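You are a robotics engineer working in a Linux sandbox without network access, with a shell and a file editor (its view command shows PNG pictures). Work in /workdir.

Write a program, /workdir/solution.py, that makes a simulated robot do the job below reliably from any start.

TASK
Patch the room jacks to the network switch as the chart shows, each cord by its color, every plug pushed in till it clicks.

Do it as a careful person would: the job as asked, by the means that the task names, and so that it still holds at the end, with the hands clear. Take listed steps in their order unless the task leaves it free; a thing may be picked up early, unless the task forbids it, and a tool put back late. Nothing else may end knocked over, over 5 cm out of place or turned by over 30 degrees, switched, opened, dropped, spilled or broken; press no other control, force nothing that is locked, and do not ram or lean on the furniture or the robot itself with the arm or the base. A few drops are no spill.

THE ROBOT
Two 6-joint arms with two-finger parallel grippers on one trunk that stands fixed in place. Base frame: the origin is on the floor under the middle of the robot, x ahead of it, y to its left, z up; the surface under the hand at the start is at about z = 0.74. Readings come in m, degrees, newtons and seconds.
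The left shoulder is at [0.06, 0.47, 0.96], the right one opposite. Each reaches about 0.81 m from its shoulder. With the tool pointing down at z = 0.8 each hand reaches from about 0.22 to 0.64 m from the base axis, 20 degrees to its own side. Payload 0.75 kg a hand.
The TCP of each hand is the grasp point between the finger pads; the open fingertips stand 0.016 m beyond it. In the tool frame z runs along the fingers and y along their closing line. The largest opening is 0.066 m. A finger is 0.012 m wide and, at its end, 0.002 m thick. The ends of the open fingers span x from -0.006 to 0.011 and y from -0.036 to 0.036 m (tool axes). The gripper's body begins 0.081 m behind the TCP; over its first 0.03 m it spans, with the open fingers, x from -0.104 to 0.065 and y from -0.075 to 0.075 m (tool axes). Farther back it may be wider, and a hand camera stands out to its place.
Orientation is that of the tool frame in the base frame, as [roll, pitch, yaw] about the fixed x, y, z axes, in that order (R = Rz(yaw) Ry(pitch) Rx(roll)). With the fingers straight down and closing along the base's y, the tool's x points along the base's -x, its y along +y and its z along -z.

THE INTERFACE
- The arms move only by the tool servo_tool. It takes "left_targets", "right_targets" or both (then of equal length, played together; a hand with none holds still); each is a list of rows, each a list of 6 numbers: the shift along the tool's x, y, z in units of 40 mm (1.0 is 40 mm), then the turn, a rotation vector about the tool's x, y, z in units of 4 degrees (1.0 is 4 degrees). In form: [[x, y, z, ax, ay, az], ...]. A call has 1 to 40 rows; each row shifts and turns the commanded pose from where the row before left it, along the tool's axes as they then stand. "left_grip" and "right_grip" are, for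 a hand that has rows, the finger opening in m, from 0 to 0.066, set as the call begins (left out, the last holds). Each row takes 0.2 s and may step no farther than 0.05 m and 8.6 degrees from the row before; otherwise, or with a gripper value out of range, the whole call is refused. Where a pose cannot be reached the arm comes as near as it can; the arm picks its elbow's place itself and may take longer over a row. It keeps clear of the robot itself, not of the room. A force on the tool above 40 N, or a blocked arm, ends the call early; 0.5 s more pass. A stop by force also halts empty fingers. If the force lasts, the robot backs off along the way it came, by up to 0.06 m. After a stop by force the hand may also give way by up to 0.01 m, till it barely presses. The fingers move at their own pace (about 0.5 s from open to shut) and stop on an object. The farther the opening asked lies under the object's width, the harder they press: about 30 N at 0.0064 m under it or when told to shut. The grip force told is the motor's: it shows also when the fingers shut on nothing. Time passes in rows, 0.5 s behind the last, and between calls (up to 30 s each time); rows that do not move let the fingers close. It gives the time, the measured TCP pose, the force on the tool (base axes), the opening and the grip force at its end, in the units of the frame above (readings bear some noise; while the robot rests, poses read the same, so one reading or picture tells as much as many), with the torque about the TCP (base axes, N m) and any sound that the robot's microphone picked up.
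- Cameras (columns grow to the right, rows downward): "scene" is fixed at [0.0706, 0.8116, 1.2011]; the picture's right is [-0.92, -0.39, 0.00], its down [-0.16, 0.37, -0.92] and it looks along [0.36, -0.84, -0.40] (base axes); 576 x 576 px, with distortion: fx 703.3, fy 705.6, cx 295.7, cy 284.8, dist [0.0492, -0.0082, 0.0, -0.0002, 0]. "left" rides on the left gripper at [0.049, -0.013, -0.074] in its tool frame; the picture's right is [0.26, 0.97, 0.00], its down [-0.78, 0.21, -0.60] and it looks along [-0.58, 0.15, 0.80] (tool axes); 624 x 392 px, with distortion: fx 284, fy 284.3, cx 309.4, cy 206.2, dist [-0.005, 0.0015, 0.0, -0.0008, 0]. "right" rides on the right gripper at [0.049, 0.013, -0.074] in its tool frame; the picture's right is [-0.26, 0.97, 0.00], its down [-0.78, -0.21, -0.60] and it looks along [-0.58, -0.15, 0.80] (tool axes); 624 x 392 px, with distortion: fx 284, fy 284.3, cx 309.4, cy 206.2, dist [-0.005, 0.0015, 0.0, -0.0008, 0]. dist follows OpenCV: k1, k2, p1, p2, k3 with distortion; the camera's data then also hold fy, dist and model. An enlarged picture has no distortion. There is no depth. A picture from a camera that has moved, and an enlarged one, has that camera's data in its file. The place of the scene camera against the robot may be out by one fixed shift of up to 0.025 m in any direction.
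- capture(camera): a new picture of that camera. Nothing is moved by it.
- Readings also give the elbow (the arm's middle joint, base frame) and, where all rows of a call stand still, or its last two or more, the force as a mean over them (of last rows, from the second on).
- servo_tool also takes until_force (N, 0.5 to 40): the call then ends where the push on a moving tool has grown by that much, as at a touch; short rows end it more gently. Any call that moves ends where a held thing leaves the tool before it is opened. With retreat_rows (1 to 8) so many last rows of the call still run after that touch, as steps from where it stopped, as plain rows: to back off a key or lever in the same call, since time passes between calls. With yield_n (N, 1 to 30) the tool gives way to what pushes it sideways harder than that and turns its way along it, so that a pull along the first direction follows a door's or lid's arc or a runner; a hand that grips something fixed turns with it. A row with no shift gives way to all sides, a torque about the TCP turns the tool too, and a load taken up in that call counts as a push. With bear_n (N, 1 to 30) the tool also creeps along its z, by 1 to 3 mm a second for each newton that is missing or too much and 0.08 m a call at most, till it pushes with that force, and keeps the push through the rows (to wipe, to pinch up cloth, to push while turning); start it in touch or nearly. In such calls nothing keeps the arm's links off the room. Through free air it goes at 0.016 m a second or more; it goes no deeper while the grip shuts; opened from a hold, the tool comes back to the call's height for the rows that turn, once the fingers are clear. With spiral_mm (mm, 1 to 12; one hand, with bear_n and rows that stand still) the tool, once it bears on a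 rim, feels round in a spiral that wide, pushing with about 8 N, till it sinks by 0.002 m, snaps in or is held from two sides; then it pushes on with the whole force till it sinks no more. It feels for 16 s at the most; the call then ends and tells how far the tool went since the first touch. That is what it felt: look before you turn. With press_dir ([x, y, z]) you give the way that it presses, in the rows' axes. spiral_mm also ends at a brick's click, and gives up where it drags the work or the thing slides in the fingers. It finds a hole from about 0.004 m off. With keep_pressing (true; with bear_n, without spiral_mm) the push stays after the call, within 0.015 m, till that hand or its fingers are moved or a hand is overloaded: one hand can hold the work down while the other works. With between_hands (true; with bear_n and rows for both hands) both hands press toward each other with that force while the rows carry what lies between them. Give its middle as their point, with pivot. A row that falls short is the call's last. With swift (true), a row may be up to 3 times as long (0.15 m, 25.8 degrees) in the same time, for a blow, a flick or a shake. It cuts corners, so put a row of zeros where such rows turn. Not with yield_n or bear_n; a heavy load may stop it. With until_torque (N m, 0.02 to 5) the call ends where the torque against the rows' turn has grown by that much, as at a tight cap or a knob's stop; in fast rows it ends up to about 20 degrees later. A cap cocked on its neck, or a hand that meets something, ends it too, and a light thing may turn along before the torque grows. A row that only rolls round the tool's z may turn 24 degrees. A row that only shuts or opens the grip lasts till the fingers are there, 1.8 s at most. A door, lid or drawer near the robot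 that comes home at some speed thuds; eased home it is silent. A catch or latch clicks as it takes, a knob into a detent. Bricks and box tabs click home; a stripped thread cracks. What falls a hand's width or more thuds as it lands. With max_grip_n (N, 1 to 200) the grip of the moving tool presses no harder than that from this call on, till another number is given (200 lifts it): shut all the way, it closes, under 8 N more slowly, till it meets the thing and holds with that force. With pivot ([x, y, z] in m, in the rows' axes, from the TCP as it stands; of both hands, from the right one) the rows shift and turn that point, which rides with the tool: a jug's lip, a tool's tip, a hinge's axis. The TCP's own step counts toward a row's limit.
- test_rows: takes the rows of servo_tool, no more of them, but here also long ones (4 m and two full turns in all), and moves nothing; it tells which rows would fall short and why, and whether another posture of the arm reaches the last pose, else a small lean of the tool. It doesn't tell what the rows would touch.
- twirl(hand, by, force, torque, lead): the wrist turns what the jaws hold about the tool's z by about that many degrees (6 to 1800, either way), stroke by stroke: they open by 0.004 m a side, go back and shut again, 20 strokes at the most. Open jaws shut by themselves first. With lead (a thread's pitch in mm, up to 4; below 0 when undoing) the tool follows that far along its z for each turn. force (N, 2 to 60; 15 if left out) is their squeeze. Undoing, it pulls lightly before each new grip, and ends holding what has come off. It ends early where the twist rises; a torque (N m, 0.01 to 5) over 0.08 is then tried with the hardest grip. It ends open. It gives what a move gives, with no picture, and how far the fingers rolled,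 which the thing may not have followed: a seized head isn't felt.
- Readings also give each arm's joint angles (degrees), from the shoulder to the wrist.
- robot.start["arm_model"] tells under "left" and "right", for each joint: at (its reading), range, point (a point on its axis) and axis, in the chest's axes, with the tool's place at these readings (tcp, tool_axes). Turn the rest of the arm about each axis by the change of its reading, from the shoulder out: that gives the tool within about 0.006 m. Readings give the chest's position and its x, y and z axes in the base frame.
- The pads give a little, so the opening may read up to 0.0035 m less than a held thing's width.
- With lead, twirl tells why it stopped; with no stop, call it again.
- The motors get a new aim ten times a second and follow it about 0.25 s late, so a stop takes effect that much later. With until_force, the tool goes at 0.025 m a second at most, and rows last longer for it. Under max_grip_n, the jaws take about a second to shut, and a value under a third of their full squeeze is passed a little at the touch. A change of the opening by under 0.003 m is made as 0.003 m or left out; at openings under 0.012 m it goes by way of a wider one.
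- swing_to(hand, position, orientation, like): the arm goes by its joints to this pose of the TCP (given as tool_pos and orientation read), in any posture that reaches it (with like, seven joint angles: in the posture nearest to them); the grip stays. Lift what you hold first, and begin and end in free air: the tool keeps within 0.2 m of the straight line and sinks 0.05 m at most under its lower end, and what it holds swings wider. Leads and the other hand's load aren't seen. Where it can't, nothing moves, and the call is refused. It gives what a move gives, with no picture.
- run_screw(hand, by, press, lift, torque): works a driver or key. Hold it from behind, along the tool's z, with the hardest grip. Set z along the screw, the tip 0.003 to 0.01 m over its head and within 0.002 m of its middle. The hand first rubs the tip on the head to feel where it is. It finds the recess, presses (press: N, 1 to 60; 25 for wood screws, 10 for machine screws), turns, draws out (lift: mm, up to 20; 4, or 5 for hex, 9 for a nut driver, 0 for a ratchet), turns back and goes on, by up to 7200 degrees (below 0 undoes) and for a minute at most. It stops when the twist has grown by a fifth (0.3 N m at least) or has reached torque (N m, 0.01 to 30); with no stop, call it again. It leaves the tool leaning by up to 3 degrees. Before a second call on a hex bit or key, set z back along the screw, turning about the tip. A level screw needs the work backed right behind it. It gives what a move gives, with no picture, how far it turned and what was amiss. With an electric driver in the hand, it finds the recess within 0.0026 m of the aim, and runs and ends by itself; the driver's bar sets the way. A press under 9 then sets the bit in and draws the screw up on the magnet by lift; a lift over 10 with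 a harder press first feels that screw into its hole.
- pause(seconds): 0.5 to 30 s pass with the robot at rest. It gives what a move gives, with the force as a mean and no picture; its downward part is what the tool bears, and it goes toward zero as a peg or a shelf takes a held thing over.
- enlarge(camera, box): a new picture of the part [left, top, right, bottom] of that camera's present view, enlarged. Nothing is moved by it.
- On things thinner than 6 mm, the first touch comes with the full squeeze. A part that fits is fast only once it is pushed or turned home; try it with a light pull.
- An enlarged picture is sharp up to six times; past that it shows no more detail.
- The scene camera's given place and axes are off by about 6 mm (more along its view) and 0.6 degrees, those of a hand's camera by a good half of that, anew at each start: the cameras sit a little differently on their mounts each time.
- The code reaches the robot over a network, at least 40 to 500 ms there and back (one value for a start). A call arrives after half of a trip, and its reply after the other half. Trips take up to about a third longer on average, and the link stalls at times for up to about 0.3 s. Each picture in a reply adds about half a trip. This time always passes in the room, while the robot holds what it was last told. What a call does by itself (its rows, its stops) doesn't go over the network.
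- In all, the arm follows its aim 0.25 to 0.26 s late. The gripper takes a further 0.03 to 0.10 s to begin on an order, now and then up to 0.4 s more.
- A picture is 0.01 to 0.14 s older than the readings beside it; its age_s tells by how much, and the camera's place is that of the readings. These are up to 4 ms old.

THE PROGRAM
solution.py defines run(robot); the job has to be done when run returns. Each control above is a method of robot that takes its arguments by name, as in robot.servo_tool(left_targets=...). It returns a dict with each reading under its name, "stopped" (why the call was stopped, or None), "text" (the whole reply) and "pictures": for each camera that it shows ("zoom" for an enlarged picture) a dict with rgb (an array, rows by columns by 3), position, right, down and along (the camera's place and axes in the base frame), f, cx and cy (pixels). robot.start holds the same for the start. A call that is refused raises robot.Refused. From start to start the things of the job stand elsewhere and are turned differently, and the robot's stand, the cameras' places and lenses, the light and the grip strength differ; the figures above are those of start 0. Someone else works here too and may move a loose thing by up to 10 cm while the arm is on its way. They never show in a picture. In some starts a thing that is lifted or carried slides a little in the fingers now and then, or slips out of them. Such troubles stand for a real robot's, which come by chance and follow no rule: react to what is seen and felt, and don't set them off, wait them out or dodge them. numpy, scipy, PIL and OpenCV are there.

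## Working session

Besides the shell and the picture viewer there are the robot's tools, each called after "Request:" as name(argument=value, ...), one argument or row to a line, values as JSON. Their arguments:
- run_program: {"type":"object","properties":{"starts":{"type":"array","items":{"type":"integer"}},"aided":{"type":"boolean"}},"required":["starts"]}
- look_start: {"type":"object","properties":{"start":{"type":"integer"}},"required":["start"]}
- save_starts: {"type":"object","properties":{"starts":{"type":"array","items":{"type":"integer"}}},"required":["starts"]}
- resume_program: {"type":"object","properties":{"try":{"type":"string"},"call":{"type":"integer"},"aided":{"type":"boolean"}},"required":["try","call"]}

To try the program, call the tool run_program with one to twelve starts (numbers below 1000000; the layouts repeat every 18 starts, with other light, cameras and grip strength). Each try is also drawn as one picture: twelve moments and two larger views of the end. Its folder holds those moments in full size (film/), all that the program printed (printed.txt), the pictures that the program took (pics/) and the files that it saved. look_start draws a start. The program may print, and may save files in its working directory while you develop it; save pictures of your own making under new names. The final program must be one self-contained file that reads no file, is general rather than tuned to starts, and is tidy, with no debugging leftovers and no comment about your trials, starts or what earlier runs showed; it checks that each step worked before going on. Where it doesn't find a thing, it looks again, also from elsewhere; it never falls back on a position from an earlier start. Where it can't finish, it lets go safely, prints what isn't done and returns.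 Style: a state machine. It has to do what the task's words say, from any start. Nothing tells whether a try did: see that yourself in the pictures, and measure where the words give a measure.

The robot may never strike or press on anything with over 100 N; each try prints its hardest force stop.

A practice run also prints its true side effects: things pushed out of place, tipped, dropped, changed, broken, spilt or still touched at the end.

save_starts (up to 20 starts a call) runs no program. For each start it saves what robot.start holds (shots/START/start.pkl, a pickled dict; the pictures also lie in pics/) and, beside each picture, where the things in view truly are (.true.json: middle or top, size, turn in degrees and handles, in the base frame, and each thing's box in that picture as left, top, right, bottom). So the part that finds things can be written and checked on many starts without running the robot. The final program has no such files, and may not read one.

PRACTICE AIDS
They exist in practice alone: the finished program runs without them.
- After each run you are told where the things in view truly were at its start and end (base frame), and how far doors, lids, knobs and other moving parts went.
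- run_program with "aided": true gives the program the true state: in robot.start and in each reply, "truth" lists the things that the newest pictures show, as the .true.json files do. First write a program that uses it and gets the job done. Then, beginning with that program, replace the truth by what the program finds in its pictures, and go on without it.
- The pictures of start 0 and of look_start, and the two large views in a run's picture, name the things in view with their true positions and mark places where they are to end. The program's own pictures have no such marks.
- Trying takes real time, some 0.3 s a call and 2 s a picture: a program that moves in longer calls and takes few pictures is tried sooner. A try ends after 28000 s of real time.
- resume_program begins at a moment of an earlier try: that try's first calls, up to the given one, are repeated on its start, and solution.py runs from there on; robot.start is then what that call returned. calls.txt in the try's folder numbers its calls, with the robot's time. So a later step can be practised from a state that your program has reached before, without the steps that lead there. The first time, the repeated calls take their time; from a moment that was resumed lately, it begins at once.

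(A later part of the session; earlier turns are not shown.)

```bash
cd /workdir; sed -n 1,420p src/20_view.py
```

```text
# ---------------------------------------------------------------- pictures

class View:
    """A hand camera's picture. It projects points that are given in that hand's tool frame."""

    def __init__(self, picture, mount, opening, cast=(0.0, 0.0)):
        self.matrix = np.array([[picture["f"], 0, picture["cx"]],
                                [0, picture.get("fy", picture["f"]), picture["cy"]], [0, 0, 1]])
        self.rgb = np.ascontiguousarray(picture["rgb"])
        if np.any(picture.get("dist", 0)):
            self.rgb = cv2.undistort(self.rgb, self.matrix, np.array(picture["dist"], float))
        self.size = np.array(self.rgb.shape[1::-1])
        self.focal, self.mount, self.opening = picture["f"], mount, opening
        smooth = cv2.GaussianBlur(self.rgb.astype(np.float32), (0, 0), 0.7) + 3
        self.tone = np.sqrt(smooth)
        self.bright = self.tone.max(2)
        self.warm = np.log(smooth[..., 0] / smooth[..., 1]) - np.float32(cast[0])
        self.sallow = np.log(smooth[..., 1] / smooth[..., 2]) - np.float32(cast[1])
        self.maps = {}
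        self.clear = np.pad(np.ones(self.size[::-1] - 4, np.float32), 2)
        self.hide(finger_points(part, side, opening) for side in (1, -1) for part in FINGER_PARTS)

    def hide(self, parts):
        """Marks what lies behind these convex parts (their corners in the tool frame) as out of sight."""
        mask = np.zeros(self.rgb.shape[:2], np.uint8)
        for part in parts:
            cv2.fillConvexPoly(mask, cv2.convexHull(self.project(part).round().astype(np.int32)), 1)
        margin = 2 * int(1 + 0.003 * self.focal) + 1
        self.clear = self.clear * (1 - cv2.dilate(mask, np.ones((margin, margin), np.uint8)))

    def finger_cast(self):
        """The camera's colour cast, as the black fingers show it."""
        inner = (cv2.erode(1 - self.clear, np.ones((25, 25), np.uint8)) > 0) & (self.bright < 9)
        red, green, blue = self.rgb[inner].mean(0) + 3
        return np.log(red / green), np.log(green / blue)

    def project(self, points):
        local = apply(inverse(self.mount), points)
        pixels = local[..., :2] / np.maximum(local[..., 2:], 4 * MM)
        return np.clip(pixels * np.diag(self.matrix)[:2] + self.matrix[:2, 2], -30000, 30000)

    def rays(self, pixels):
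        flat = (np.asarray(pixels, float) - self.matrix[:2, 2]) / np.diag(self.matrix)[:2]
        return np.concatenate([flat, np.ones_like(flat[..., :1])], -1) @ self.mount[:3, :3].T

    def eye(self, pose):
        """The camera's place in the frame of a thing whose pose in the tool frame is given."""
        return apply(inverse(pose), self.mount[:3, 3])

    def likeness(self, name):
        """How much each pixel has a cord's colour, a nose's grey or a finger's black (0 to 1)."""
        if name not in self.maps:
            warm, sallow = self.warm, self.sallow
            hue = np.hypot(warm + 0.03, sallow + 0.02)
            self.maps[name] = {
                "red": lambda: ramp(warm, 0.3, 0.55) * ramp(sallow, 0.55, 0.4),
                "green": lambda: ramp(warm, -0.05, -0.25) * ramp(sallow, 0.05, 0.2),
                "blue": lambda: ramp(warm + sallow, -0.2, -0.5) * ramp(sallow, -0.05, -0.2),
                "yellow": lambda: ramp(sallow, 0.45, 0.7) * ramp(abs(warm - 0.15), 0.3, 0.2),
                "grey": lambda: ramp(hue, 0.26, 0.13) * ramp(self.bright, 6.0, 7.5),
                "black": lambda: ramp(hue, 0.3, 0.17) * ramp(self.bright, 9.0, 7.5),
            }[name]().astype(np.float32)
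        return self.maps[name]

    def cords(self, colours):
        """1 where the picture shows something of these colours that is as thick as a cord."""
        coloured = np.maximum.reduce([self.likeness(colour) for colour in colours]) > 0.5
        size = 2 * int(0.5 + 0.004 * self.focal) + 1
        return cv2.morphologyEx(coloured.astype(np.uint8), cv2.MORPH_OPEN, np.ones((size, size), np.uint8)).astype(np.float32)

    def of_colour(self, colour):
        """This view with what lies behind cords of other colours out of sight."""
        view = copy.copy(self)
        view.clear = self.clear * (1 - cv2.dilate(self.cords(set(COLOURS) - {colour}), np.ones((3, 3), np.uint8)))
        return view


def sample(image, pixels):
    """The image's values at any array of pixel places; 0 outside of it."""
    flat = pixels.reshape(-1, 2).astype(np.float32)
    padded = np.zeros((-(-max(len(flat), 1) // 1024) * 1024, 2), np.float32)
    padded[:len(flat)] = flat
    values = cv2.remap(image, padded.reshape(-1, 1024, 2), None, cv2.INTER_LINEAR)
    return values.reshape(-1, *image.shape[2:])[:len(flat)].reshape(*pixels.shape[:-1], *image.shape[2:])


class Edges:
    """Points on a model's edges and the way to recognise them in an image.

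    kind: "step" (the image rises outward), "line" (a ridge) or "any" (a change of colour).
    """

    def __init__(self, points, tangents, outward, image, kind, least, masked=True):
        self.points, self.tangents, self.outward = points, tangents, outward
        self.image, self.kind, self.least, self.masked = image, kind, least, masked

    def normals(self, view, pose):
        pixels = view.project(apply(pose, self.points))
        along = view.project(apply(pose, self.points + 0.1 * MM * self.tangents)) - pixels
        away = view.project(apply(pose, self.points + 0.1 * MM * self.outward)) - pixels
        normals = unit(along[:, ::-1] * [1, -1])
        return pixels, normals * np.where((normals * away).sum(1) < 0, -1, 1)[:, None]

    def search(self, view, pose, reach):
        """Looks across each edge for its place in the image: points, pixels and normals found."""
        pixels, normals = self.normals(view, pose)
        radius = max(2.0, reach * view.focal / np.linalg.norm(self.points - view.eye(pose), axis=1).mean())
        steps = np.arange(-radius - 2, radius + 2.01, 0.5)
        places = pixels[:, None] + steps[:, None] * normals[:, None]
        sideways = normals[:, None, ::-1] * [1, -1]
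        profile = sum(sample(self.image, places + k * sideways) for k in (-1.5, 0, 1.5)) / 3
        if self.kind == "line":
            response = -8 * gaussian_filter1d(profile, 2.0, axis=1, order=2)
        else:
            response = 2 * gaussian_filter1d(profile, 1.4, axis=1, order=1)
        if self.kind == "any":
            response = np.linalg.norm(response, axis=2)
        usable = sample(view.clear if self.masked else np.ones_like(view.clear), places) > 0.99
        peak = np.zeros_like(usable)
        peak[:, 1:-1] = (response[:, 1:-1] >= response[:, :-2]) & (response[:, 1:-1] > response[:, 2:])
        rating = response * peak * usable * (abs(steps) <= radius) * (1 - 0.5 * (steps / (radius + 2)) ** 2)
        best = rating.argmax(1).clip(1, len(steps) - 2)
        before, at, after = (response[np.arange(len(best)), best + k] for k in (-1, 0, 1))
        offset = steps[best] + 0.25 * (before - after) / np.minimum(before - 2 * at + after, -1e-9)
        expected = usable[:, len(steps) // 2]
        found = expected & (rating.max(1) > self.least)
        return self.points[found], (pixels + offset[:, None] * normals)[found], normals[found], expected.sum()


def straight_edges(segments, spacing):
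    """Points, tangents and outward directions along (start, end, outward) segments."""
    points, tangents, outward = [], [], []
    for start, end, out in segments:
        start, end = np.asarray(start), np.asarray(end)
        count = max(3, int(np.linalg.norm(end - start) / spacing))
        points.append(start + (np.arange(count)[:, None] + 1) / (count + 1) * (end - start))
        tangents.append(np.tile(unit(end - start), (count, 1)))
        outward.append(np.tile(out, (count, 1)))
    return np.vstack(points), np.vstack(tangents), np.vstack(outward)


def fit_pose(views, outline, pose, deviations, reaches_mm, prior=None):
    """Fits a thing's pose in the tool frame to its edges.

    outline(view, pose) lists the Edges to look for. Returns the pose, the share of the expected
    edge points that were found where the pose puts them, and their number.
    """
    prior = pose if prior is None else prior
    good = expected = 0
    for reach in reaches_mm:
        matches = [(view, *edges.search(view, pose, reach * MM))
                   for view in views for edges in outline(view, pose) if len(edges.points)]
        expected = sum(match[4] for match in matches)
        for _ in range(4):
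            normal = np.diag(deviations ** -2.0)
            gradient = normal @ to_vector(inverse(prior) @ pose)
            good = 0
            for view, points, pixels, normals, _count in matches:
                to_camera = inverse(view.mount) @ pose
                local = apply(to_camera, points)
                depth = np.maximum(local[:, 2:], 4 * MM)
                error = ((view.project(apply(pose, points)) - pixels) * normals).sum(1)
                lever = np.hstack([normals, -(normals * local[:, :2]).sum(1, keepdims=True) / depth])
                lever = lever * view.focal / depth @ to_camera[:3, :3]
                jacobian = np.hstack([lever, np.cross(points, lever)])
                scale = np.maximum(0.5, 0.25 * reach * MM * view.focal / depth[:, 0])
                weight = 0.5 / (scale ** 2 + error ** 2) * (abs(error) < 6 * scale)
                normal += jacobian.T @ (jacobian * weight[:, None])
                gradient += jacobian.T @ (weight * error)
                good += (abs(error) < np.maximum(1.0, 0.15 * MM * view.focal / depth[:, 0])).sum()
            pose = pose @ from_vector(-np.linalg.solve(normal, gradient))
    return pose, good / max(expected, 1), good


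def best_shift(view, edges, pose, shifts):
    """Of the shifts (in the thing's frame), the one that lays its step edges best on the image's."""
    pixels, normals = edges.normals(view, pose)
    scale = view.focal / np.linalg.norm(edges.points - view.eye(pose), axis=1).mean()
    blur = max(0.8, 0.3 * MM * scale)
    smooth = cv2.GaussianBlur(edges.image, (0, 0), blur)
    slope = np.dstack(np.gradient(smooth)[::-1]) * (blur + 0.7)
    if edges.masked:
        slope = slope * view.clear[..., None]
    near = (abs(pixels - view.size / 2) < view.size / 2 + abs(shifts).max() * scale).all(1)
    places = view.project(apply(pose, edges.points[near] + shifts[:, None]))
    rating = np.clip((sample(slope.astype(np.float32), places) * normals[near]).sum(2) / edges.least, -1, 2).sum(1)
    return pose @ frame(shifts[rating.argmax()])


# ---------------------------------------------------------------- fingers

def finger_edges(view, image, least):
    segments = []
    for side in (1, -1):
        front, back, ridge = finger_points(np.array([TIP_FRONT, TIP_BACK, FINGER_RIDGE]), side, view.opening)
        segments += [(front, back, (0, -side, 0.3)), (front, (front + ridge) / 2, (0, -side, 0))]
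    return Edges(*straight_edges(segments, 0.8 * MM), image, "step", least, masked=False)


def fit_fingers(views):
    """Where the pictures show the fingers against where the mount puts them: a pose, and its quality."""
    shifts = grid(*[np.arange(-14, 14.1, 1.0) * MM] * 3)
    rating = np.zeros(len(shifts))
    for view in views:
        inside, outside = [], []
        for side in (1, -1):
            inside.append(finger_points(np.array([[1.5, 0.5, 15], [8.5, 0.7, 15], [5, 0.8, 14], [-1, 2, 9], [-3, 2.5, 3],
                                                  [10, 3, 9], [11, 6, 3]]) * MM, side, view.opening))
            outside.append(finger_points(np.array([[0, -1.5, 16], [5, -1.5, 16], [9.6, -1.5, 16], [-2.5, -1, 9],
                                                   [-4.5, -0.5, 3], [12, 0, 17.5], [14.5, 4, 15], [16, 8, 11]]) * MM,
                                         side, view.opening))
        for points, sign in ((np.vstack(inside), 1), (np.vstack(outside), -1)):
            rating += sign * sample(view.likeness("black"), view.project(points + shifts[:, None])).mean(1)
    pose = frame(shifts[(rating - np.linalg.norm(shifts, axis=1)).argmax()])
    pose, _, _ = fit_pose(views, lambda view, _: [finger_edges(view, -view.likeness("black"), 0.08)],
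                          pose, spread(5, 0.1), (2.0, 1.0))
    pose, share, _ = fit_pose(views, lambda view, _: [finger_edges(view, view.bright, 0.1)],
                              pose, spread(2, 0.35), (0.6, 0.3, 0.2))
    return pose, share


# ---------------------------------------------------------------- panel

def jack_corners(jack):
    half = JACK_HALF * [[1, -1], [-1, -1], [-1, 1], [1, 1]]
    return np.column_stack([np.zeros(4), JACK_Y[jack] + half[:, 0], half[:, 1]])


def box_of(jacks):
    return np.array([[0, jacks[-1] - BOX_MARGIN, BOX_BOTTOM], [BOX_DEPTH, jacks[0] + BOX_MARGIN, BOX_TOP]])


def jack_edges(view, jacks, spacing=1.0 * MM):
    segments = []
    for jack in jacks:
        quad = jack_corners(jack)
        segments += [(quad[k], quad[(k + 1) % 4], out)
                     for k, out in enumerate([(0, 0, -1), (0, -1, 0), (0, 0, 1), (0, 1, 0)])]
    return Edges(*straight_edges(segments, spacing), view.bright, "step", 0.35)


def panel_outline(view, empty_jacks):
    """The openings of the empty jacks, the lines between the jacks and the boxes' lower edges."""
    found = [jack_edges(view, empty_jacks)]
    for row, sign, lines in ((ROOM_JACKS, -1, ROOM_JACKS[1:] + 15 * MM), (SWITCH_JACKS, 1, SWITCH_JACKS[1:] + 15 * MM)):
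        upright = [((0, y, -10 * MM), (0, y, 31 * MM), (0, 1, 0)) for y in lines]
        found.append(Edges(*straight_edges(upright, 2 * MM), sign * view.tone[..., 1], "line", 0.15))
        lower = [((0, row[0] + 18 * MM, BOX_BOTTOM), (0, row[-1] - 18 * MM, BOX_BOTTOM), (0, 0, 1))]
        found.append(Edges(*straight_edges(lower, 4 * MM), view.tone[..., 2], "step", 0.25))
    return found


def jack_outline(jack, empty_jacks):
    """The panel's outline in the frame of one of its jacks."""
    def outline(view, _):
        found = panel_outline(view, empty_jacks)
        for edges in found:
            edges.points = edges.points - [0, JACK_Y[jack], 0]
        return found
    return outline


def match_jack(view, pose, wide):
    """The jack's pose, shifted along the face onto a dark opening with a light rim, and its rating (up to 1)."""
    edges = jack_edges(view, [0], 1.5 * MM)
    rim = edges.points - [0, JACK_Y[0], 0] + 0.5 * MM * edges.outward
    inside = grid([0], np.linspace(-5.7, 5.7, 7), np.linspace(-3.7, 3.7, 5)) * MM
    steps = np.arange(-wide, wide + 0.1 * MM, 0.5 * MM)
    shifts = grid([0], steps, steps)
    rim, inside = (view.project(apply(pose, points + shifts[:, None])) for points in (rim, inside))
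    rim_clear, inside_clear = (sample(view.clear, pixels) > 0.99 for pixels in (rim, inside))
    dark = np.sort(sample(view.bright, inside) * inside_clear, axis=1)[:, -2:].mean(1, keepdims=True)
    light = ramp(sample(view.bright, rim) / np.maximum(dark, 1), 1.0, 1.35) * rim_clear * (inside_clear.mean(1, keepdims=True) > 0.25)
    rating = light.sum(1) / np.maximum(rim_clear.sum(1), 0.6 * rim.shape[1])
    best = (rating + 0.1 * light.mean(1) - 5 * np.linalg.norm(shifts, axis=1)).argmax()
    return pose @ frame(shifts[best]), rating[best]


def middle_in_sight(view, pose):
    """The middle of the jacks that the view shows, in the panel's frame."""
    jacks = JACK_Y[:, None] * [0, 1, 0]
    return np.average(jacks, axis=0, weights=sample(view.clear, view.project(apply(pose, jacks))) + 1e-6)


def dark_spots(view, tool):
    """Where dark spots of a jack's size and shape lie, if they are at the jacks' height (base frame)."""
    eye, places = apply(tool, view.mount[:3, 3]), []
    for level in (4.5, 5.2, 6.0, 7.0, 8.0, 9.5):
        _, _, stats, centres = cv2.connectedComponentsWithStats((view.bright < level).astype(np.uint8), connectivity=4)
        for (_, _, width, height, area), centre in zip(stats[1:], centres[1:]):
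            ray = view.rays(centre) @ tool[:3, :3].T
            if area < 12 or area < 0.5 * width * height or ray[2] > -0.15 or ray[0] < 0.2:
                continue
            place = eye + ray * (JACK_Z - eye[2]) / ray[2]
            opening = view.project(apply(inverse(tool), place + jack_corners(0) - [0, JACK_Y[0], 0]))
            if (0.45 < area / cv2.contourArea(opening.astype(np.float32)) < 1.7
                    and all(np.linalg.norm(place - other) > 5 * MM for other in places)):
                places.append(place)
    return np.array(places)


def even_rows(places):
    """The longest rows of places that are spaced like jacks, each from left to right."""
    rows = []
    for first, second in itertools.permutations(range(len(places)), 2):
        step = places[second] - places[first]
        if 22 * MM < np.linalg.norm(step) < 40 * MM and -step[1] > abs(step[0]):
            row = [first, second]
            while True:
                distances = np.linalg.norm(places - (2 * places[row[-1]] - places[row[-2]]), axis=1)
                if distances.min() > 5 * MM:
                    break
                row.append(distances.argmin())
            rows.append(row)
    return [places[row] for row in rows if len(row) >= 3 and not any(set(row) < set(other) for other in rows)]


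def panel_from_row(view, tool, places, row):
    """The panel's pose in the tool frame, given that the places are those of a row of its jacks."""
    eye = apply(tool, view.mount[:3, 3])
    step = (places[-1] - places[0]) / (len(row) - 1)
    middle = eye + (places.mean(0) - eye) * 30 * MM / np.linalg.norm(step)
    pose = inverse(tool) @ frame(middle, yaw=np.arctan2(step[0], -step[1]) / DEG) @ frame((0, -row.mean(), 0))
    model = np.column_stack([0 * row, row, 0 * row])
    pixels = view.project(apply(inverse(tool), places))
    weights = 1 / spread(30, (4, 4, 20))

    def misfit(change):
        return np.concatenate([(view.project(apply(pose @ from_vector(change), model)) - pixels).ravel(), change * weights])

    for _ in range(5):
        pose = pose @ from_vector(-np.linalg.lstsq(slopes(misfit, np.zeros(6)).T, misfit(np.zeros(6)), rcond=None)[0])
    return pose


def dark_jacks(view, pose):
    """For each jack: 1 if it shows as a dark opening, -1 if it doesn't, 0 if it is out of sight."""
    offsets = np.array([[0, 0, 0], [0, 3, 0], [0, -3, 0], [0, 10.5, 0], [0, -10.5, 0], [0, 0, -9]]) * MM
    pixels = view.project(apply(pose, JACK_Y[:, None, None] * [0, 1, 0] + offsets))
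    bright = sample(view.bright, pixels)
    dark = bright[:, :3].max(1) < 0.8 * np.median(bright[:, 3:], axis=1)
    return np.where(dark, 1, -1) * (sample(view.clear, pixels).min(1) > 0.99)


def search_panel(view, tool):
    """The panel's pose in the tool frame if the view shows enough of its jacks, else None."""
    best = (6, None)
    for places in even_rows(dark_spots(view, tool)):
        below = view.project(apply(inverse(tool), places - [0, 0, 13 * MM]))
        row = SWITCH_JACKS if sample(view.likeness("blue"), below).mean() > 0.5 else ROOM_JACKS
        for first in range(len(row) - len(places) + 1):
            pose = panel_from_row(view, tool, places, row[first:first + len(places)])
            pose, share, _ = fit_pose([view], lambda view, _: panel_outline(view, range(len(JACK_Y))),
                                      pose, spread(15, 4), (3, 2, 1.2, 0.6, 0.3))
            jacks = dark_jacks(view, pose)
            rating = jacks.sum() + share
            note("   panel?", len(places), first, rpy(tool @ pose), round(share, 2), jacks)  #D
            if share > 0.6 and rating > best[0] and (jacks < 0).sum() <= 1:
                best = (rating, pose)
    return best[1]


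# ---------------------------------------------------------------- plugs

LEAST_CONTACT_CONTRAST = 0.008
# A plug's pose in the tool frame, the share of its outline that fits there, and how well its colours do.
Sighting = namedtuple("Sighting", "pose share rating")


def box_outline(eye, box, rounding, spacing):
    """The outline of a rounded box as the eye sees it: points, tangents and outward directions."""
    inner, segments = box + [[rounding], [-rounding]], []
    for along, first_side, second_side in itertools.product(range(3), (0, 1), (0, 1)):
        i, j = (along + 1) % 3, (along + 2) % 3
        start, end = inner[0].copy(), inner[1].copy()
        start[i] = end[i] = inner[first_side, i]
        start[j] = end[j] = inner[second_side, j]
        sight = eye - start
        sign_i, sign_j = 2 * first_side - 1, 2 * second_side - 1
        if (sign_i * sight[i] > 0) == (sign_j * sight[j] > 0):
            continue
        out = np.zeros(3)
        out[i], out[j] = sight[j], -sight[i]
        out = unit(out) * np.sign(out[i] * sign_i + out[j] * sign_j)
        segments.append((start + rounding * out, end + rounding * out, out))
    return straight_edges(segments, spacing)


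def corner_outline(eye, box, rounding):
    """The arcs at a rounded box's corners, as box_outline gives its sides."""
    inner = box + [[rounding], [-rounding]]
    sight = unit(eye - box.mean(0))
    first = unit(np.cross(sight, [0.3, 0.5, 0.8]))
    angles = np.arange(0, 360, 18)[:, None] * DEG
    outward = np.cos(angles) * first + np.sin(angles) * np.cross(sight, first)
    centres = np.where(outward > 0, inner[1], inner[0])
    sights = unit(eye - centres)
    outward = unit(outward - sights * (outward * sights).sum(1, keepdims=True))
    valid = (np.where(outward > 0, inner[1], inner[0]) == centres).all(1)
    return [part[valid] for part in (centres + rounding * outward, np.cross(sights, outward), outward)]


def cone_outline(eye, spacing):
    """The sides of the cone behind the boot, and the rim of its end where that faces the eye."""
    out = unit(np.cross([1, 0, 0], eye))
    sides = straight_edges([([CONE[0, 0], 0, 0] + sign * out * CONE_RADII[0], [CONE[1, 0], 0, 0] + sign * out * CONE_RADII[1],
                             sign * out) for sign in (1, -1)], spacing)
    angles = np.linspace(-80, 80, int(7 * MM / spacing) if eye[0] < CONE[0, 0] else 0)[:, None] * DEG
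    radial = np.sin(angles) * out + np.cos(angles) * np.cross(out, [1, 0, 0])
    rim = [CONE[0, 0], 0, 0] + CONE_RADII[0] * radial, np.cross([1, 0, 0], radial), radial
    return [np.vstack(parts) for parts in zip(sides, rim)]


def contact_outline():
    top, segments = NOSE[1, 2], []
    for y in CONTACT_Y:
        segments += [((CONTACT_X[0], y + side * 0.25 * MM, top), (CONTACT_X[1], y + side * 0.25 * MM, top), (0, side, 0))
                     for side in (1, -1)]
        segments.append(((CONTACT_X[0], y - 0.1 * MM, top), (CONTACT_X[0], y + 0.1 * MM, top), (-1, 0, 0)))
    return straight_edges(segments, 2 * MM)
```

```bash
cd /workdir; sed -n 420,800p src/20_view.py
```

```text
    return straight_edges(segments, 2 * MM)


def unhidden(eye, outline):
    """The part of an outline that the plug itself doesn't hide from the eye."""
    ray = outline[0][:, None] + unit(eye - outline[0])[:, None] * np.arange(0.7, 30, 1.0)[:, None] * MM
    hidden = np.zeros(ray.shape[:2], bool)
    for box, rounding in ((BOOT, BOOT_ROUNDING), (NOSE, NOSE_ROUNDING)):
        beyond = abs(ray - box.mean(0)) - (box[1] - box[0]) / 2 + rounding
        hidden |= np.linalg.norm(np.maximum(beyond, 0), axis=2) < rounding - 0.1 * MM
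    radius = np.interp(ray[..., 0], CONE[:, 0], CONE_RADII, left=CORD_RADIUS, right=0)
    hidden |= np.linalg.norm(ray[..., 1:], axis=2) < radius - 0.2 * MM
    return [part[~hidden.any(1)] for part in outline]


def plug_outlines(eye, spacing):
    """The visible outlines of the boot and of the nose."""
    nose = box_outline(eye, NOSE, NOSE_ROUNDING, spacing)
    return (unhidden(eye, box_outline(eye, BOOT, BOOT_ROUNDING, spacing)),
            unhidden(eye, [part[nose[0][:, 0] > 1 * MM] for part in nose]))


def plug_by_colour(colour):
    def outline(view, pose):
        boot, nose = plug_outlines(view.eye(pose), 1.0 * MM)
        return [Edges(*boot, -view.likeness(colour), "step", 0.05), Edges(*nose, -view.likeness("grey"), "step", 0.05)]
    return outline


def plug_by_contrast(masked, depth=0.0):
    """All edges of a plug whose nose may be this deep in a jack."""
    def outline(view, pose):
        eye = view.eye(pose)
        boot, nose = plug_outlines(eye, 0.8 * MM)
        parts = [boot, unhidden(eye, cone_outline(eye, 1.0 * MM)), unhidden(eye, corner_outline(eye, BOOT, BOOT_ROUNDING))]
        edges = [Edges(*part, view.tone, "any", 0.1, masked) for part in parts + [nose] * (depth < 1.5 * MM)]
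        if view.focal * MM > 6 * np.linalg.norm(eye) and eye[2] > BOOT[1, 2] and depth < 1.5 * MM:
            edges.append(Edges(*unhidden(eye, contact_outline()), view.tone[..., 2], "step", 0.1, masked))
        return edges
    return outline


def rate_plug(view, colour, pose, shifts):
    """How well a plug explains the picture (up to 1) at the pose, moved by each of the shifts (tool axes)."""
    eye = view.eye(pose)
    boot, nose = plug_outlines(eye, 3.5 * MM)
    in_boot = grid([-20, -14, -8, -3], [-4.5, 0, 4.5], [-3, 5]) * MM
    in_nose = grid([2, 5, 8, 11], [-4, 0, 4], [-2, 4]) * MM
    in_cone = grid([-34, -31, -28, -25], [-1, 1], [1]) * MM
    off_boot, off_nose = boot[0] + 2.2 * MM * boot[2], nose[0] + 2.2 * MM * nose[2]
    parts = ((in_boot[~behind_box(eye, in_boot, NOSE)], colour, 0.4),
             (in_nose[~behind_box(eye, in_nose, BOOT)], "grey", 0.45),
             (in_cone, colour, 0.15),
             (off_boot[~behind_box(eye, off_boot, CONE)], colour, -0.45),
             (off_nose, colour, -0.1), (off_nose, "grey", -0.15))
    rating = np.zeros(len(shifts))
    for points, name, weight in parts:
        if len(points):
            pixels = view.project(apply(pose, points) + shifts[:, None])
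            clear = sample(view.clear, pixels)
            rating += weight * (sample(view.likeness(name), pixels) * clear).sum(1) / np.maximum(clear.sum(1), 0.55 * len(points))
    return rating


def shift_onto_plug(view, colour, pose, wide):
    """The pose, shifted by up to that much to where a plug explains the picture best, and its rating."""
    shifts = grid(*[np.linspace(-wide, wide, 9)] * 3)
    rating = rate_plug(view, colour, pose, shifts)
    best = (rating - np.linalg.norm(shifts, axis=1)).argmax()
    return shifted(pose, shifts[best]), rating[best]


def turned(plug, roll=0.0, pitch=0.0, yaw=0.0):
    """A plug's pose, turned about the middle of its boot."""
    return plug @ frame(BOOT.mean(0), roll, pitch, yaw) @ frame(-BOOT.mean(0))


def levelled(plug):
    """A plug's pose with the boot where it is, but neither rolled nor pitched."""
    return frame(apply(plug, BOOT.mean(0)), yaw=heading(plug)) @ frame(-BOOT.mean(0))


def match_plug(view, colour, level, angles, wide, depths):
    """Tries a level plug (tool frame) turned by each of the angles, and shifted across and along the line of sight.
    Gives the best pose for each, as (rating, pose), the best first."""
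    sight = unit(apply(level, BOOT.mean(0)) - view.mount[:3, 3])
    across, steps = unit(np.cross(sight, view.mount[:3, 0])), np.arange(-wide, wide + 0.1 * MM, 2 * MM)
    shifts, found = grid(steps, steps, depths) @ [across, np.cross(sight, across), sight], []
    for pose in (turned(level, *each) for each in angles):
        rating = rate_plug(view, colour, pose, shifts)
        found.append((rating.max(), shifted(pose, shifts[rating.argmax()])))
    return sorted(found, key=lambda match: -match[0])


def fit_plug(view, starts, deviations, masked=True, depth=0.0):
    """The best fit of a plug (tool frame) from several start poses, and the share of its outline that fits."""
    best = (starts[0], 0.0)
    for start in starts:
        pose, share, count = fit_pose([view], plug_by_contrast(masked, depth), start, deviations, (1.2, 0.7, 0.4, 0.25, 0.25), starts[0])
        best = max(best, (pose, share * min(1.0, count / 40)), key=lambda fit: fit[1])
        if best[1] > 0.8:
            break
    return best


def contact_contrast(view, pose):
    """How strongly the contacts' stripes show on the top of the nose; None if that isn't in sight."""
    across = np.linspace(-4, 4, 49) * MM
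    points = grid(np.linspace(9.6, 12.2, 5) * MM, across, [NOSE[1, 2]])
    eye, pixels = view.eye(pose), view.project(apply(pose, points))
    hidden = behind_box(eye, points, BOOT) | (sample(view.clear, pixels) < 0.5)
    stripe = np.linalg.norm(pixels[6] - pixels[0])
    if eye[2] < 0.3 * np.linalg.norm(eye) or stripe < 3.5 or hidden.mean() > 0.6:
        return None
    tone = sample(view.tone[..., 2], pixels).reshape(5, -1)
    window = np.hanning(len(across)) * ~hidden.reshape(5, -1)
    mean = (tone * window).sum() / window.sum()
    waves = np.exp(2j * np.pi * across / (CONTACT_Y[1] - CONTACT_Y[0]))
    return 2 * abs(((tone - mean) * window * waves).sum(1)).sum() / window.sum() / mean


def right_way_round(view, pose):
    """The outline of a plug is the same upside down; its contacts tell which way it lies."""
    flipped = pose @ frame(roll=180)
    top, bottom = contact_contrast(view, pose), contact_contrast(view, flipped)
    return flipped if (top is not None and top < LEAST_CONTACT_CONTRAST) or (bottom or 0) > LEAST_CONTACT_CONTRAST else pose


def refit_plug(view, colour, pose):
    """The Sighting of a plug whose pose is roughly known."""
    deviations = spread(5, (8, 7, 12))
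    rough, _, _ = fit_pose([view], plug_by_colour(colour), pose, deviations, (3, 2, 1))
    fit, share = fit_plug(view, [rough, pose] + [rough @ frame((x * MM, 0, 0)) for x in (-2, 2)], deviations)
    return Sighting(fit, share, rate_plug(view, colour, fit, np.zeros((1, 3)))[0])


def find_plug(view, tool, colour, pose, wide):
    """The Sighting of a plug near the pose, which may also be rolled, propped up or hanging on other cords."""
    plain = refit_plug(view, colour, shift_onto_plug(view, colour, pose, wide)[0])
    found = [plain]
    if plain.share < 0.8 or plain.rating < 0.7:
        angles = grid((0, 30, 60), (-25, 0, 20, 40, 60), (-24, -12, 0, 12, 24))
        for _, start in match_plug(view, colour, inverse(tool) @ levelled(tool @ plain.pose), angles, 10 * MM, np.arange(-45, 16, 15) * MM)[:5]:
            found += [refit_plug(view, colour, start @ frame(roll=roll)) for roll in (0, 90)]
    best = max(found, key=lambda each: each.share + each.rating - (each is not plain) * (0.05 + max(0, 0.75 - each.share)))
    return best._replace(pose=right_way_round(view, best.pose))


def fit_held_plug(view, pose, depth=0.0):
    """The plug may have slid between the pads, or swivelled about them."""
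    pivot = frame(apply(inverse(pose), BETWEEN_TIPS) * [1, 0, 1])
    changes = sorted(itertools.product((0, -2, 2), (0, -2, 2), (0, -7, 7, -15, 15)), key=lambda c: abs(c[0]) + abs(c[1]) + abs(c[2]) / 4)
    starts = [pose @ pivot @ frame((x * MM, 0, z * MM), pitch=pitch) @ inverse(pivot) for x, z, pitch in changes]
    return fit_plug(view, starts, spread((3, 0.7, 3), (2, 8, 2)), masked=False, depth=depth)


def shortfalls(view, panel, jacks):
    """For those of the plugged jacks whose plugs show: how much farther each stands out than the deepest of them."""
    depths = {}
    for jack, colour in jacks.items():
        starts = [panel @ frame((depth - NOSE[1, 0], JACK_Y[jack], 0)) for depth in SEATED_DEPTH - np.array([0, -2, 2, 4, 6, 8, 10]) * MM]
        pose, share = fit_plug(view.of_colour(colour), starts, spread((3, 1.5, 0.1), (1, 2, 2)), depth=SEATED_DEPTH)
        boot = sample(view.likeness(colour), view.project(apply(pose, grid([-21, -17, -13, -9, -5], [-4, 0, 4], [6]) * MM))).mean()
        note("  seated", jack, colour, rpy(inverse(starts[0]) @ pose), round(share, 2), round(float(boot), 2))  #D
        snap(f"seated{jack}", view, [(plugpts(view, pose), (0, 255, 255))])  #D
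        if share > 0.55 and boot > 0.6:
            depths[jack] = (inverse(panel) @ pose)[0, 3]
    return {jack: max(depths.values()) - depth for jack, depth in depths.items()} if len(depths) > 1 else {}


def boot_places(view, tool, colour, middle, half_size):
    """Places on the table, within the given rectangle, where the colour lies thicker than a cord."""
    xs, ys = (np.arange(m - h, m + h, MM) for m, h in zip(middle, half_size))
    points = grid(xs, ys, [TABLE_Z + BOOT[1, 2]]).reshape(len(xs), len(ys), 3)
    seen = sample(view.likeness(colour) * view.clear, view.project(apply(inverse(tool), points)))
    thick = cv2.GaussianBlur(seen, (0, 0), 4.5)
    peaks = np.argwhere((thick == cv2.dilate(thick, np.ones((13, 13), np.uint8))) & (thick > 0.5))
    places = []
    for index in sorted(map(tuple, peaks), key=lambda at: -thick[at]):
        if all(np.linalg.norm(points[index] - other) > 7 * MM for other in places):
            places.append(points[index])
    return places


# ---------------------------------------------------------------- cords

def match_cord(view, colour, pose, wide):
    """The pose of a place on a cord, moved aside and turned onto the cord that shows there, and its rating (up to 1)."""
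    strips = grid([-5, -1.3, 0, 1.3, 5], np.linspace(-11, 11, 12), [-4])[:, [1, 0, 2]].reshape(5, -1, 3) * MM
    changes = grid(np.arange(-wide, wide + 0.1 * MM, 0.5 * MM), np.arange(-30, 31, 6))
    poses = [pose @ frame((0, aside, 0), yaw=yaw) for aside, yaw in changes]
    pixels = view.project(np.array([apply(each, strips) for each in poses]))
    clear = sample(view.clear, pixels)
    shares = (sample(view.likeness(colour), pixels) * clear).sum(2) / np.maximum(clear.sum(2), 7)
    rating = shares @ [-0.5, 0.33, 0.34, 0.33, -0.5]
    best = (rating - abs(changes) @ [8, 0.001]).argmax()
    return poses[best], rating[best]


class TopView:
    """The cords on the table before the panel, put together from several views. Places are given in the base frame."""

    CELL, STRIDE = 1.5 * MM, 6 * MM
    AXES = np.arange(-0.33, 0.012, CELL), np.arange(-0.48, 0.48, CELL)

    def __init__(self, panel):
        self.origin = panel @ frame((self.AXES[0][0], self.AXES[1][0], 0))
        self.places = apply(panel, grid(*self.AXES, [TABLE_Z + CORD_RADIUS - JACK_Z])).reshape(len(self.AXES[0]), -1, 3)
        self.colours = np.zeros((*self.places.shape[:2], len(COLOURS)), np.float32)
        self.steepness = np.zeros(self.places.shape[:2], np.float32)
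        self.eyes = []

    def add(self, view, tool):
        """Each place is taken from the view that looks down on it most steeply."""
        eye, pixels = apply(tool, view.mount[:3, 3]), view.project(apply(inverse(tool), self.places))
        steepness = unit(eye - self.places)[..., 2] * (sample(view.clear, pixels) > 0.99)
        better = steepness > 1.1 * self.steepness
        self.colours[better] = np.stack([sample(view.likeness(colour), pixels) for colour in COLOURS], -1)[better]
        self.steepness[better] = steepness[better]
        self.eyes.append(eye)

    def at(self, image, points):
        return sample(image, apply(inverse(self.origin), points)[..., 1::-1] / self.CELL)

    def clutter(self, points, but=None):
        """The share of the points (last axis but one) that have a cord or a plug under them, but of the given colour."""
        return (self.at(self.colours, points) * [colour != but for colour in COLOURS]).max(-1).mean(-1)

    def follow(self, colour, starts, length, taken=np.zeros((0, 3))):
        """The way that a cord takes, under other things too, from one of the start poses on: points a stride apart.
        It only crosses itself and the points that are taken by its other end."""
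        own = np.ascontiguousarray(self.colours[..., COLOURS.index(colour)])
        covered = cv2.dilate(np.maximum(self.colours.sum(2) - own, self.steepness == 0), np.ones((3, 3), np.uint8))
        ways, angles = np.array([start[None, :3, 3] for start in starts]), np.array([heading(start) for start in starts])
        scores, lost, best = 0 * angles, 0 * angles, (0, ways[0])
        for _ in range(int(length / self.STRIDE)):
            before, turns = grid(np.arange(len(ways)), [-24, -16, -8, -3, 0, 3, 8, 16, 24]).T
            angles = angles[before] + turns
            ahead, aside = (np.column_stack([np.cos(a * DEG), np.sin(a * DEG), 0 * a]) for a in (angles, angles + 90))
            ends = ways[before, -1] + self.STRIDE * ahead
            passed = near(ends, ways[before, :-3], 6 * MM) | near(ends, taken, 6 * MM)
            ridge = self.at(own, ends) - np.minimum(*[self.at(own, ends + side * 9 * MM * aside) for side in (1, -1)])
            bare = (ridge > 0.25) & ~passed
            hidden = ~bare & (passed | (self.at(covered, ends) > 0.5) | (self.at(own, ends) > 0.5))
            scores = scores[before] + np.select([bare, hidden], [0.5 + 0.5 * ridge, 0.6], -0.4) - 0.8 * (turns / 24) ** 2
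            lost = np.select([bare, hidden], [0, lost[before] + 1], lost[before] + 4)
            order = np.flatnonzero(lost <= 10)
            if not len(order):
                break
            order = order[np.argsort(-scores[order])]
            _, distinct = np.unique(np.column_stack([ends / (2 * MM), angles / 12])[order].round(), axis=0, return_index=True)
            order = order[np.sort(distinct)]
            keep = np.concatenate([order[lost[order] == count][:15 if count else 70] for count in range(11)])
            ways = np.concatenate([ways[before[keep]], ends[keep, None]], axis=1)
            angles, scores, lost = angles[keep], scores[keep], lost[keep]
            best = max([best, *zip(scores[lost == 0], ways[lost == 0])], key=lambda each: each[0])
        return best[1]

    def starts_at(self, plug):
        """Poses from which the cord of a plug may be seen to leave; that of a plugged one hangs above the table."""
        ends = [apply(plug, (CONE[0, 0], aside * MM, 0)) for aside in (0, -2.5, 2.5, -5, 5)]
        shown = [eye + (end - eye) * (LYING_Z - eye[2]) / (end[2] - eye[2]) for eye in self.eyes for end in ends]
        return [frame(place, yaw=heading(plug) + 180 + yaw) for place in shown for yaw in (0, -15, 15)]

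    def tail(self, colour, plug, seated):
        """Places where the cord lies bare behind a plug of the given pose, away from the cord's seated plug, if any:
        poses that point toward the plug, and how far along the cord they are."""
        taken = np.vstack([np.zeros((0, 3))] + [self.follow(colour, self.starts_at(pose), 0.2) for pose in seated])
        way = self.follow(colour, self.starts_at(plug), 0.22, taken)[:25]
        bare = (self.at(self.colours, way)[:, COLOURS.index(colour)] > 0.35) & ~near(way, taken, 9 * MM)
        return [(pose_along(*way[k - 1:k + 2][::-1]), k * self.STRIDE) for k in range(2, len(way) - 1, 2) if bare[k - 1:k + 2].all()]

    def covers(self, colour, plug):
        """For each colour, the length over which it shows on the way of this plug's cord."""
        way = self.follow(colour, self.starts_at(plug), CORD_LENGTH)
        shown = self.at(self.colours, np.linspace(way, np.vstack([way[1:], way[-1:]]), 4, endpoint=False).reshape(-1, 3))
        return dict(zip(COLOURS, (shown > 0.6).sum(0) * self.STRIDE / 4))

    def far_end(self, colour, plug):
        """About where a plug of the cord lies, given the pose of its other plug or None; None if the cord can't be followed."""
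        if plug is None:
            shown = self.places[(self.colours[..., COLOURS.index(colour)] > 0.7) & (abs(self.AXES[1]) < 0.35)]
            starts = [frame(place, yaw=yaw) for place in shown[::len(shown) // 12 + 1] for yaw in range(0, 360, 15)]
        else:
            starts = self.starts_at(plug)
        way = self.follow(colour, starts, CORD_LENGTH) if starts else []
        note("  far end", colour, len(way))  #D
        if len(way) * self.STRIDE < CORD_LENGTH * (0.1 if plug is None else 0.5):
            return None
        return pose_along(*way[-9:-6]) @ frame((-CONE[0, 0], 0, 0))


def near(points, others, reach):
    return (np.linalg.norm(others - points[:, None], axis=2) < reach).any(1)


def pose_along(before, place, after):
    return frame((*place[:2], LYING_Z), yaw=np.arctan2(*(after - before)[1::-1]) / DEG)


# ---------------------------------------------------------------- chart

# The plane behind the panel in which the chart is sought (panel frame), and the chart's layout in its own units.
CHART_AREA = np.array([[0.245, -0.42, -0.03], [0.245, 0.42, 0.2]])
CHART_LINE, CHART_ROW, CHART_CELLS, CHART_CELL_HEIGHT = 160, 36, ((-98, -6), (175, 258)), 27


def lettering(view, pixels):
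    """The shape of the word at this grid of pixel places: its ink scaled to one size, and its width by its height.
    None if it isn't all in sight."""
    if sample(view.clear, pixels).min() < 0.99:
        return None
    tone = sample(view.tone[..., 0], pixels)
    ink = abs(tone - np.median(tone))
    ink /= np.percentile(ink, 98) + 1e-6
    _, _, stats, _ = cv2.connectedComponentsWithStats((ink > 0.55).astype(np.uint8))
    rows, columns = ink.shape
    letters = np.array([(x, y, x + w, y + h) for x, y, w, h, _ in stats[1:]
                        if 0.22 * rows < h < 0.99 * rows and x > 0 and x + w < columns])
    if not len(letters):
        return None
    (left, top), (right, bottom) = letters[:, :2].min(0), letters[:, 2:].max(0)
    shape = cv2.GaussianBlur(cv2.resize(ink[top:bottom, left:right], (48, 20), interpolation=cv2.INTER_AREA), (0, 0), 0.8)
    return unit((shape - shape.mean()).ravel()), (right - left) / (bottom - top)


def jack_label(view, panel, jack):
    across, up = np.linspace(14.6, -14.6, 117) * MM + JACK_Y[jack], np.linspace(33, 13, 80) * MM
    return lettering(view, view.project(apply(panel, grid([0], across, up))).reshape(117, 80, 2).swapaxes(0, 1))


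def level_lines(mask):
    """The long, thin and nearly level lines in a mask of 1 mm a pixel, each as its two ends."""
    thick = cv2.dilate(cv2.morphologyEx(mask, cv2.MORPH_OPEN, np.ones((13, 3), np.uint8)), np.ones((3, 3), np.uint8))
    count, labels, stats, _ = cv2.connectedComponentsWithStats(mask & ~thick)
    lines = []
    for label in range(1, count):
        if stats[label, 2] > max(70, 3 * stats[label, 3]):
            rows, columns = np.nonzero(labels == label)
            ends = np.array([columns.min(), columns.max()])
            lines.append(np.column_stack([ends, np.polyval(np.polyfit(columns, rows, 1), ends)]))
    return lines


def chart_cells(view, panel):
    """The lettering of the chart's cells that are in sight, by the colour of their line and its end (0 is the left one)."""
    def pixels_of(places):
        wall = CHART_AREA[1] - np.concatenate([0 * places[..., :1], places], -1) * MM
        return view.project(apply(panel, wall))

    def whole(line):
        return sample(view.clear, pixels_of(line + [[-10, 0], [10, 0]])).min() > 0.99

    width, height = np.diff(CHART_AREA, axis=0)[0, 1:] / MM
    wall = pixels_of(np.stack(np.meshgrid(np.arange(width), np.arange(height)), -1))
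    masks = [(sample(view.likeness(colour) * view.clear, wall) > 0.3).astype(np.uint8) for colour in COLOURS]
    for lines in map(np.array, itertools.product(*[filter(whole, level_lines(mask)) for mask in masks])):
        ranks = lines[:, 0, 1].argsort().argsort()
        ends = np.array([(x, rank * CHART_ROW) for rank in ranks for x in (0, CHART_LINE)], float)
        mapping, _ = cv2.findHomography(ends, lines.reshape(-1, 2))
        if mapping is None or abs(cv2.perspectiveTransform(ends[None], mapping) - lines.reshape(-1, 2)).max() > 5:
            continue
        cells = {}
        for (colour, rank), (end, span) in itertools.product(zip(COLOURS, ranks), enumerate(CHART_CELLS)):
            down = rank * CHART_ROW + np.arange(-CHART_CELL_HEIGHT / 2, CHART_CELL_HEIGHT / 2, 0.5)
            cell = np.stack(np.meshgrid(np.arange(*span, 0.5), down), -1)
            cells[colour, end] = lettering(view, pixels_of(cv2.perspectiveTransform(cell, mapping)))
        return {key: word for key, word in cells.items() if word}
    return {}


def same_word(word, labels):
    """The key of the label that clearly reads like the word, or None."""
    ratings = sorted((word[0] @ shape - 0.5 * abs(np.log(word[1] / ratio)), key) for key, (shape, ratio) in labels.items())
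    note("   word", [(round(float(r), 2), k) for r, k in ratings[-2:]])  #D
    return ratings[-1][1] if ratings[-1][0] > max(0.65, ratings[-2][0] + 0.12) else None
```

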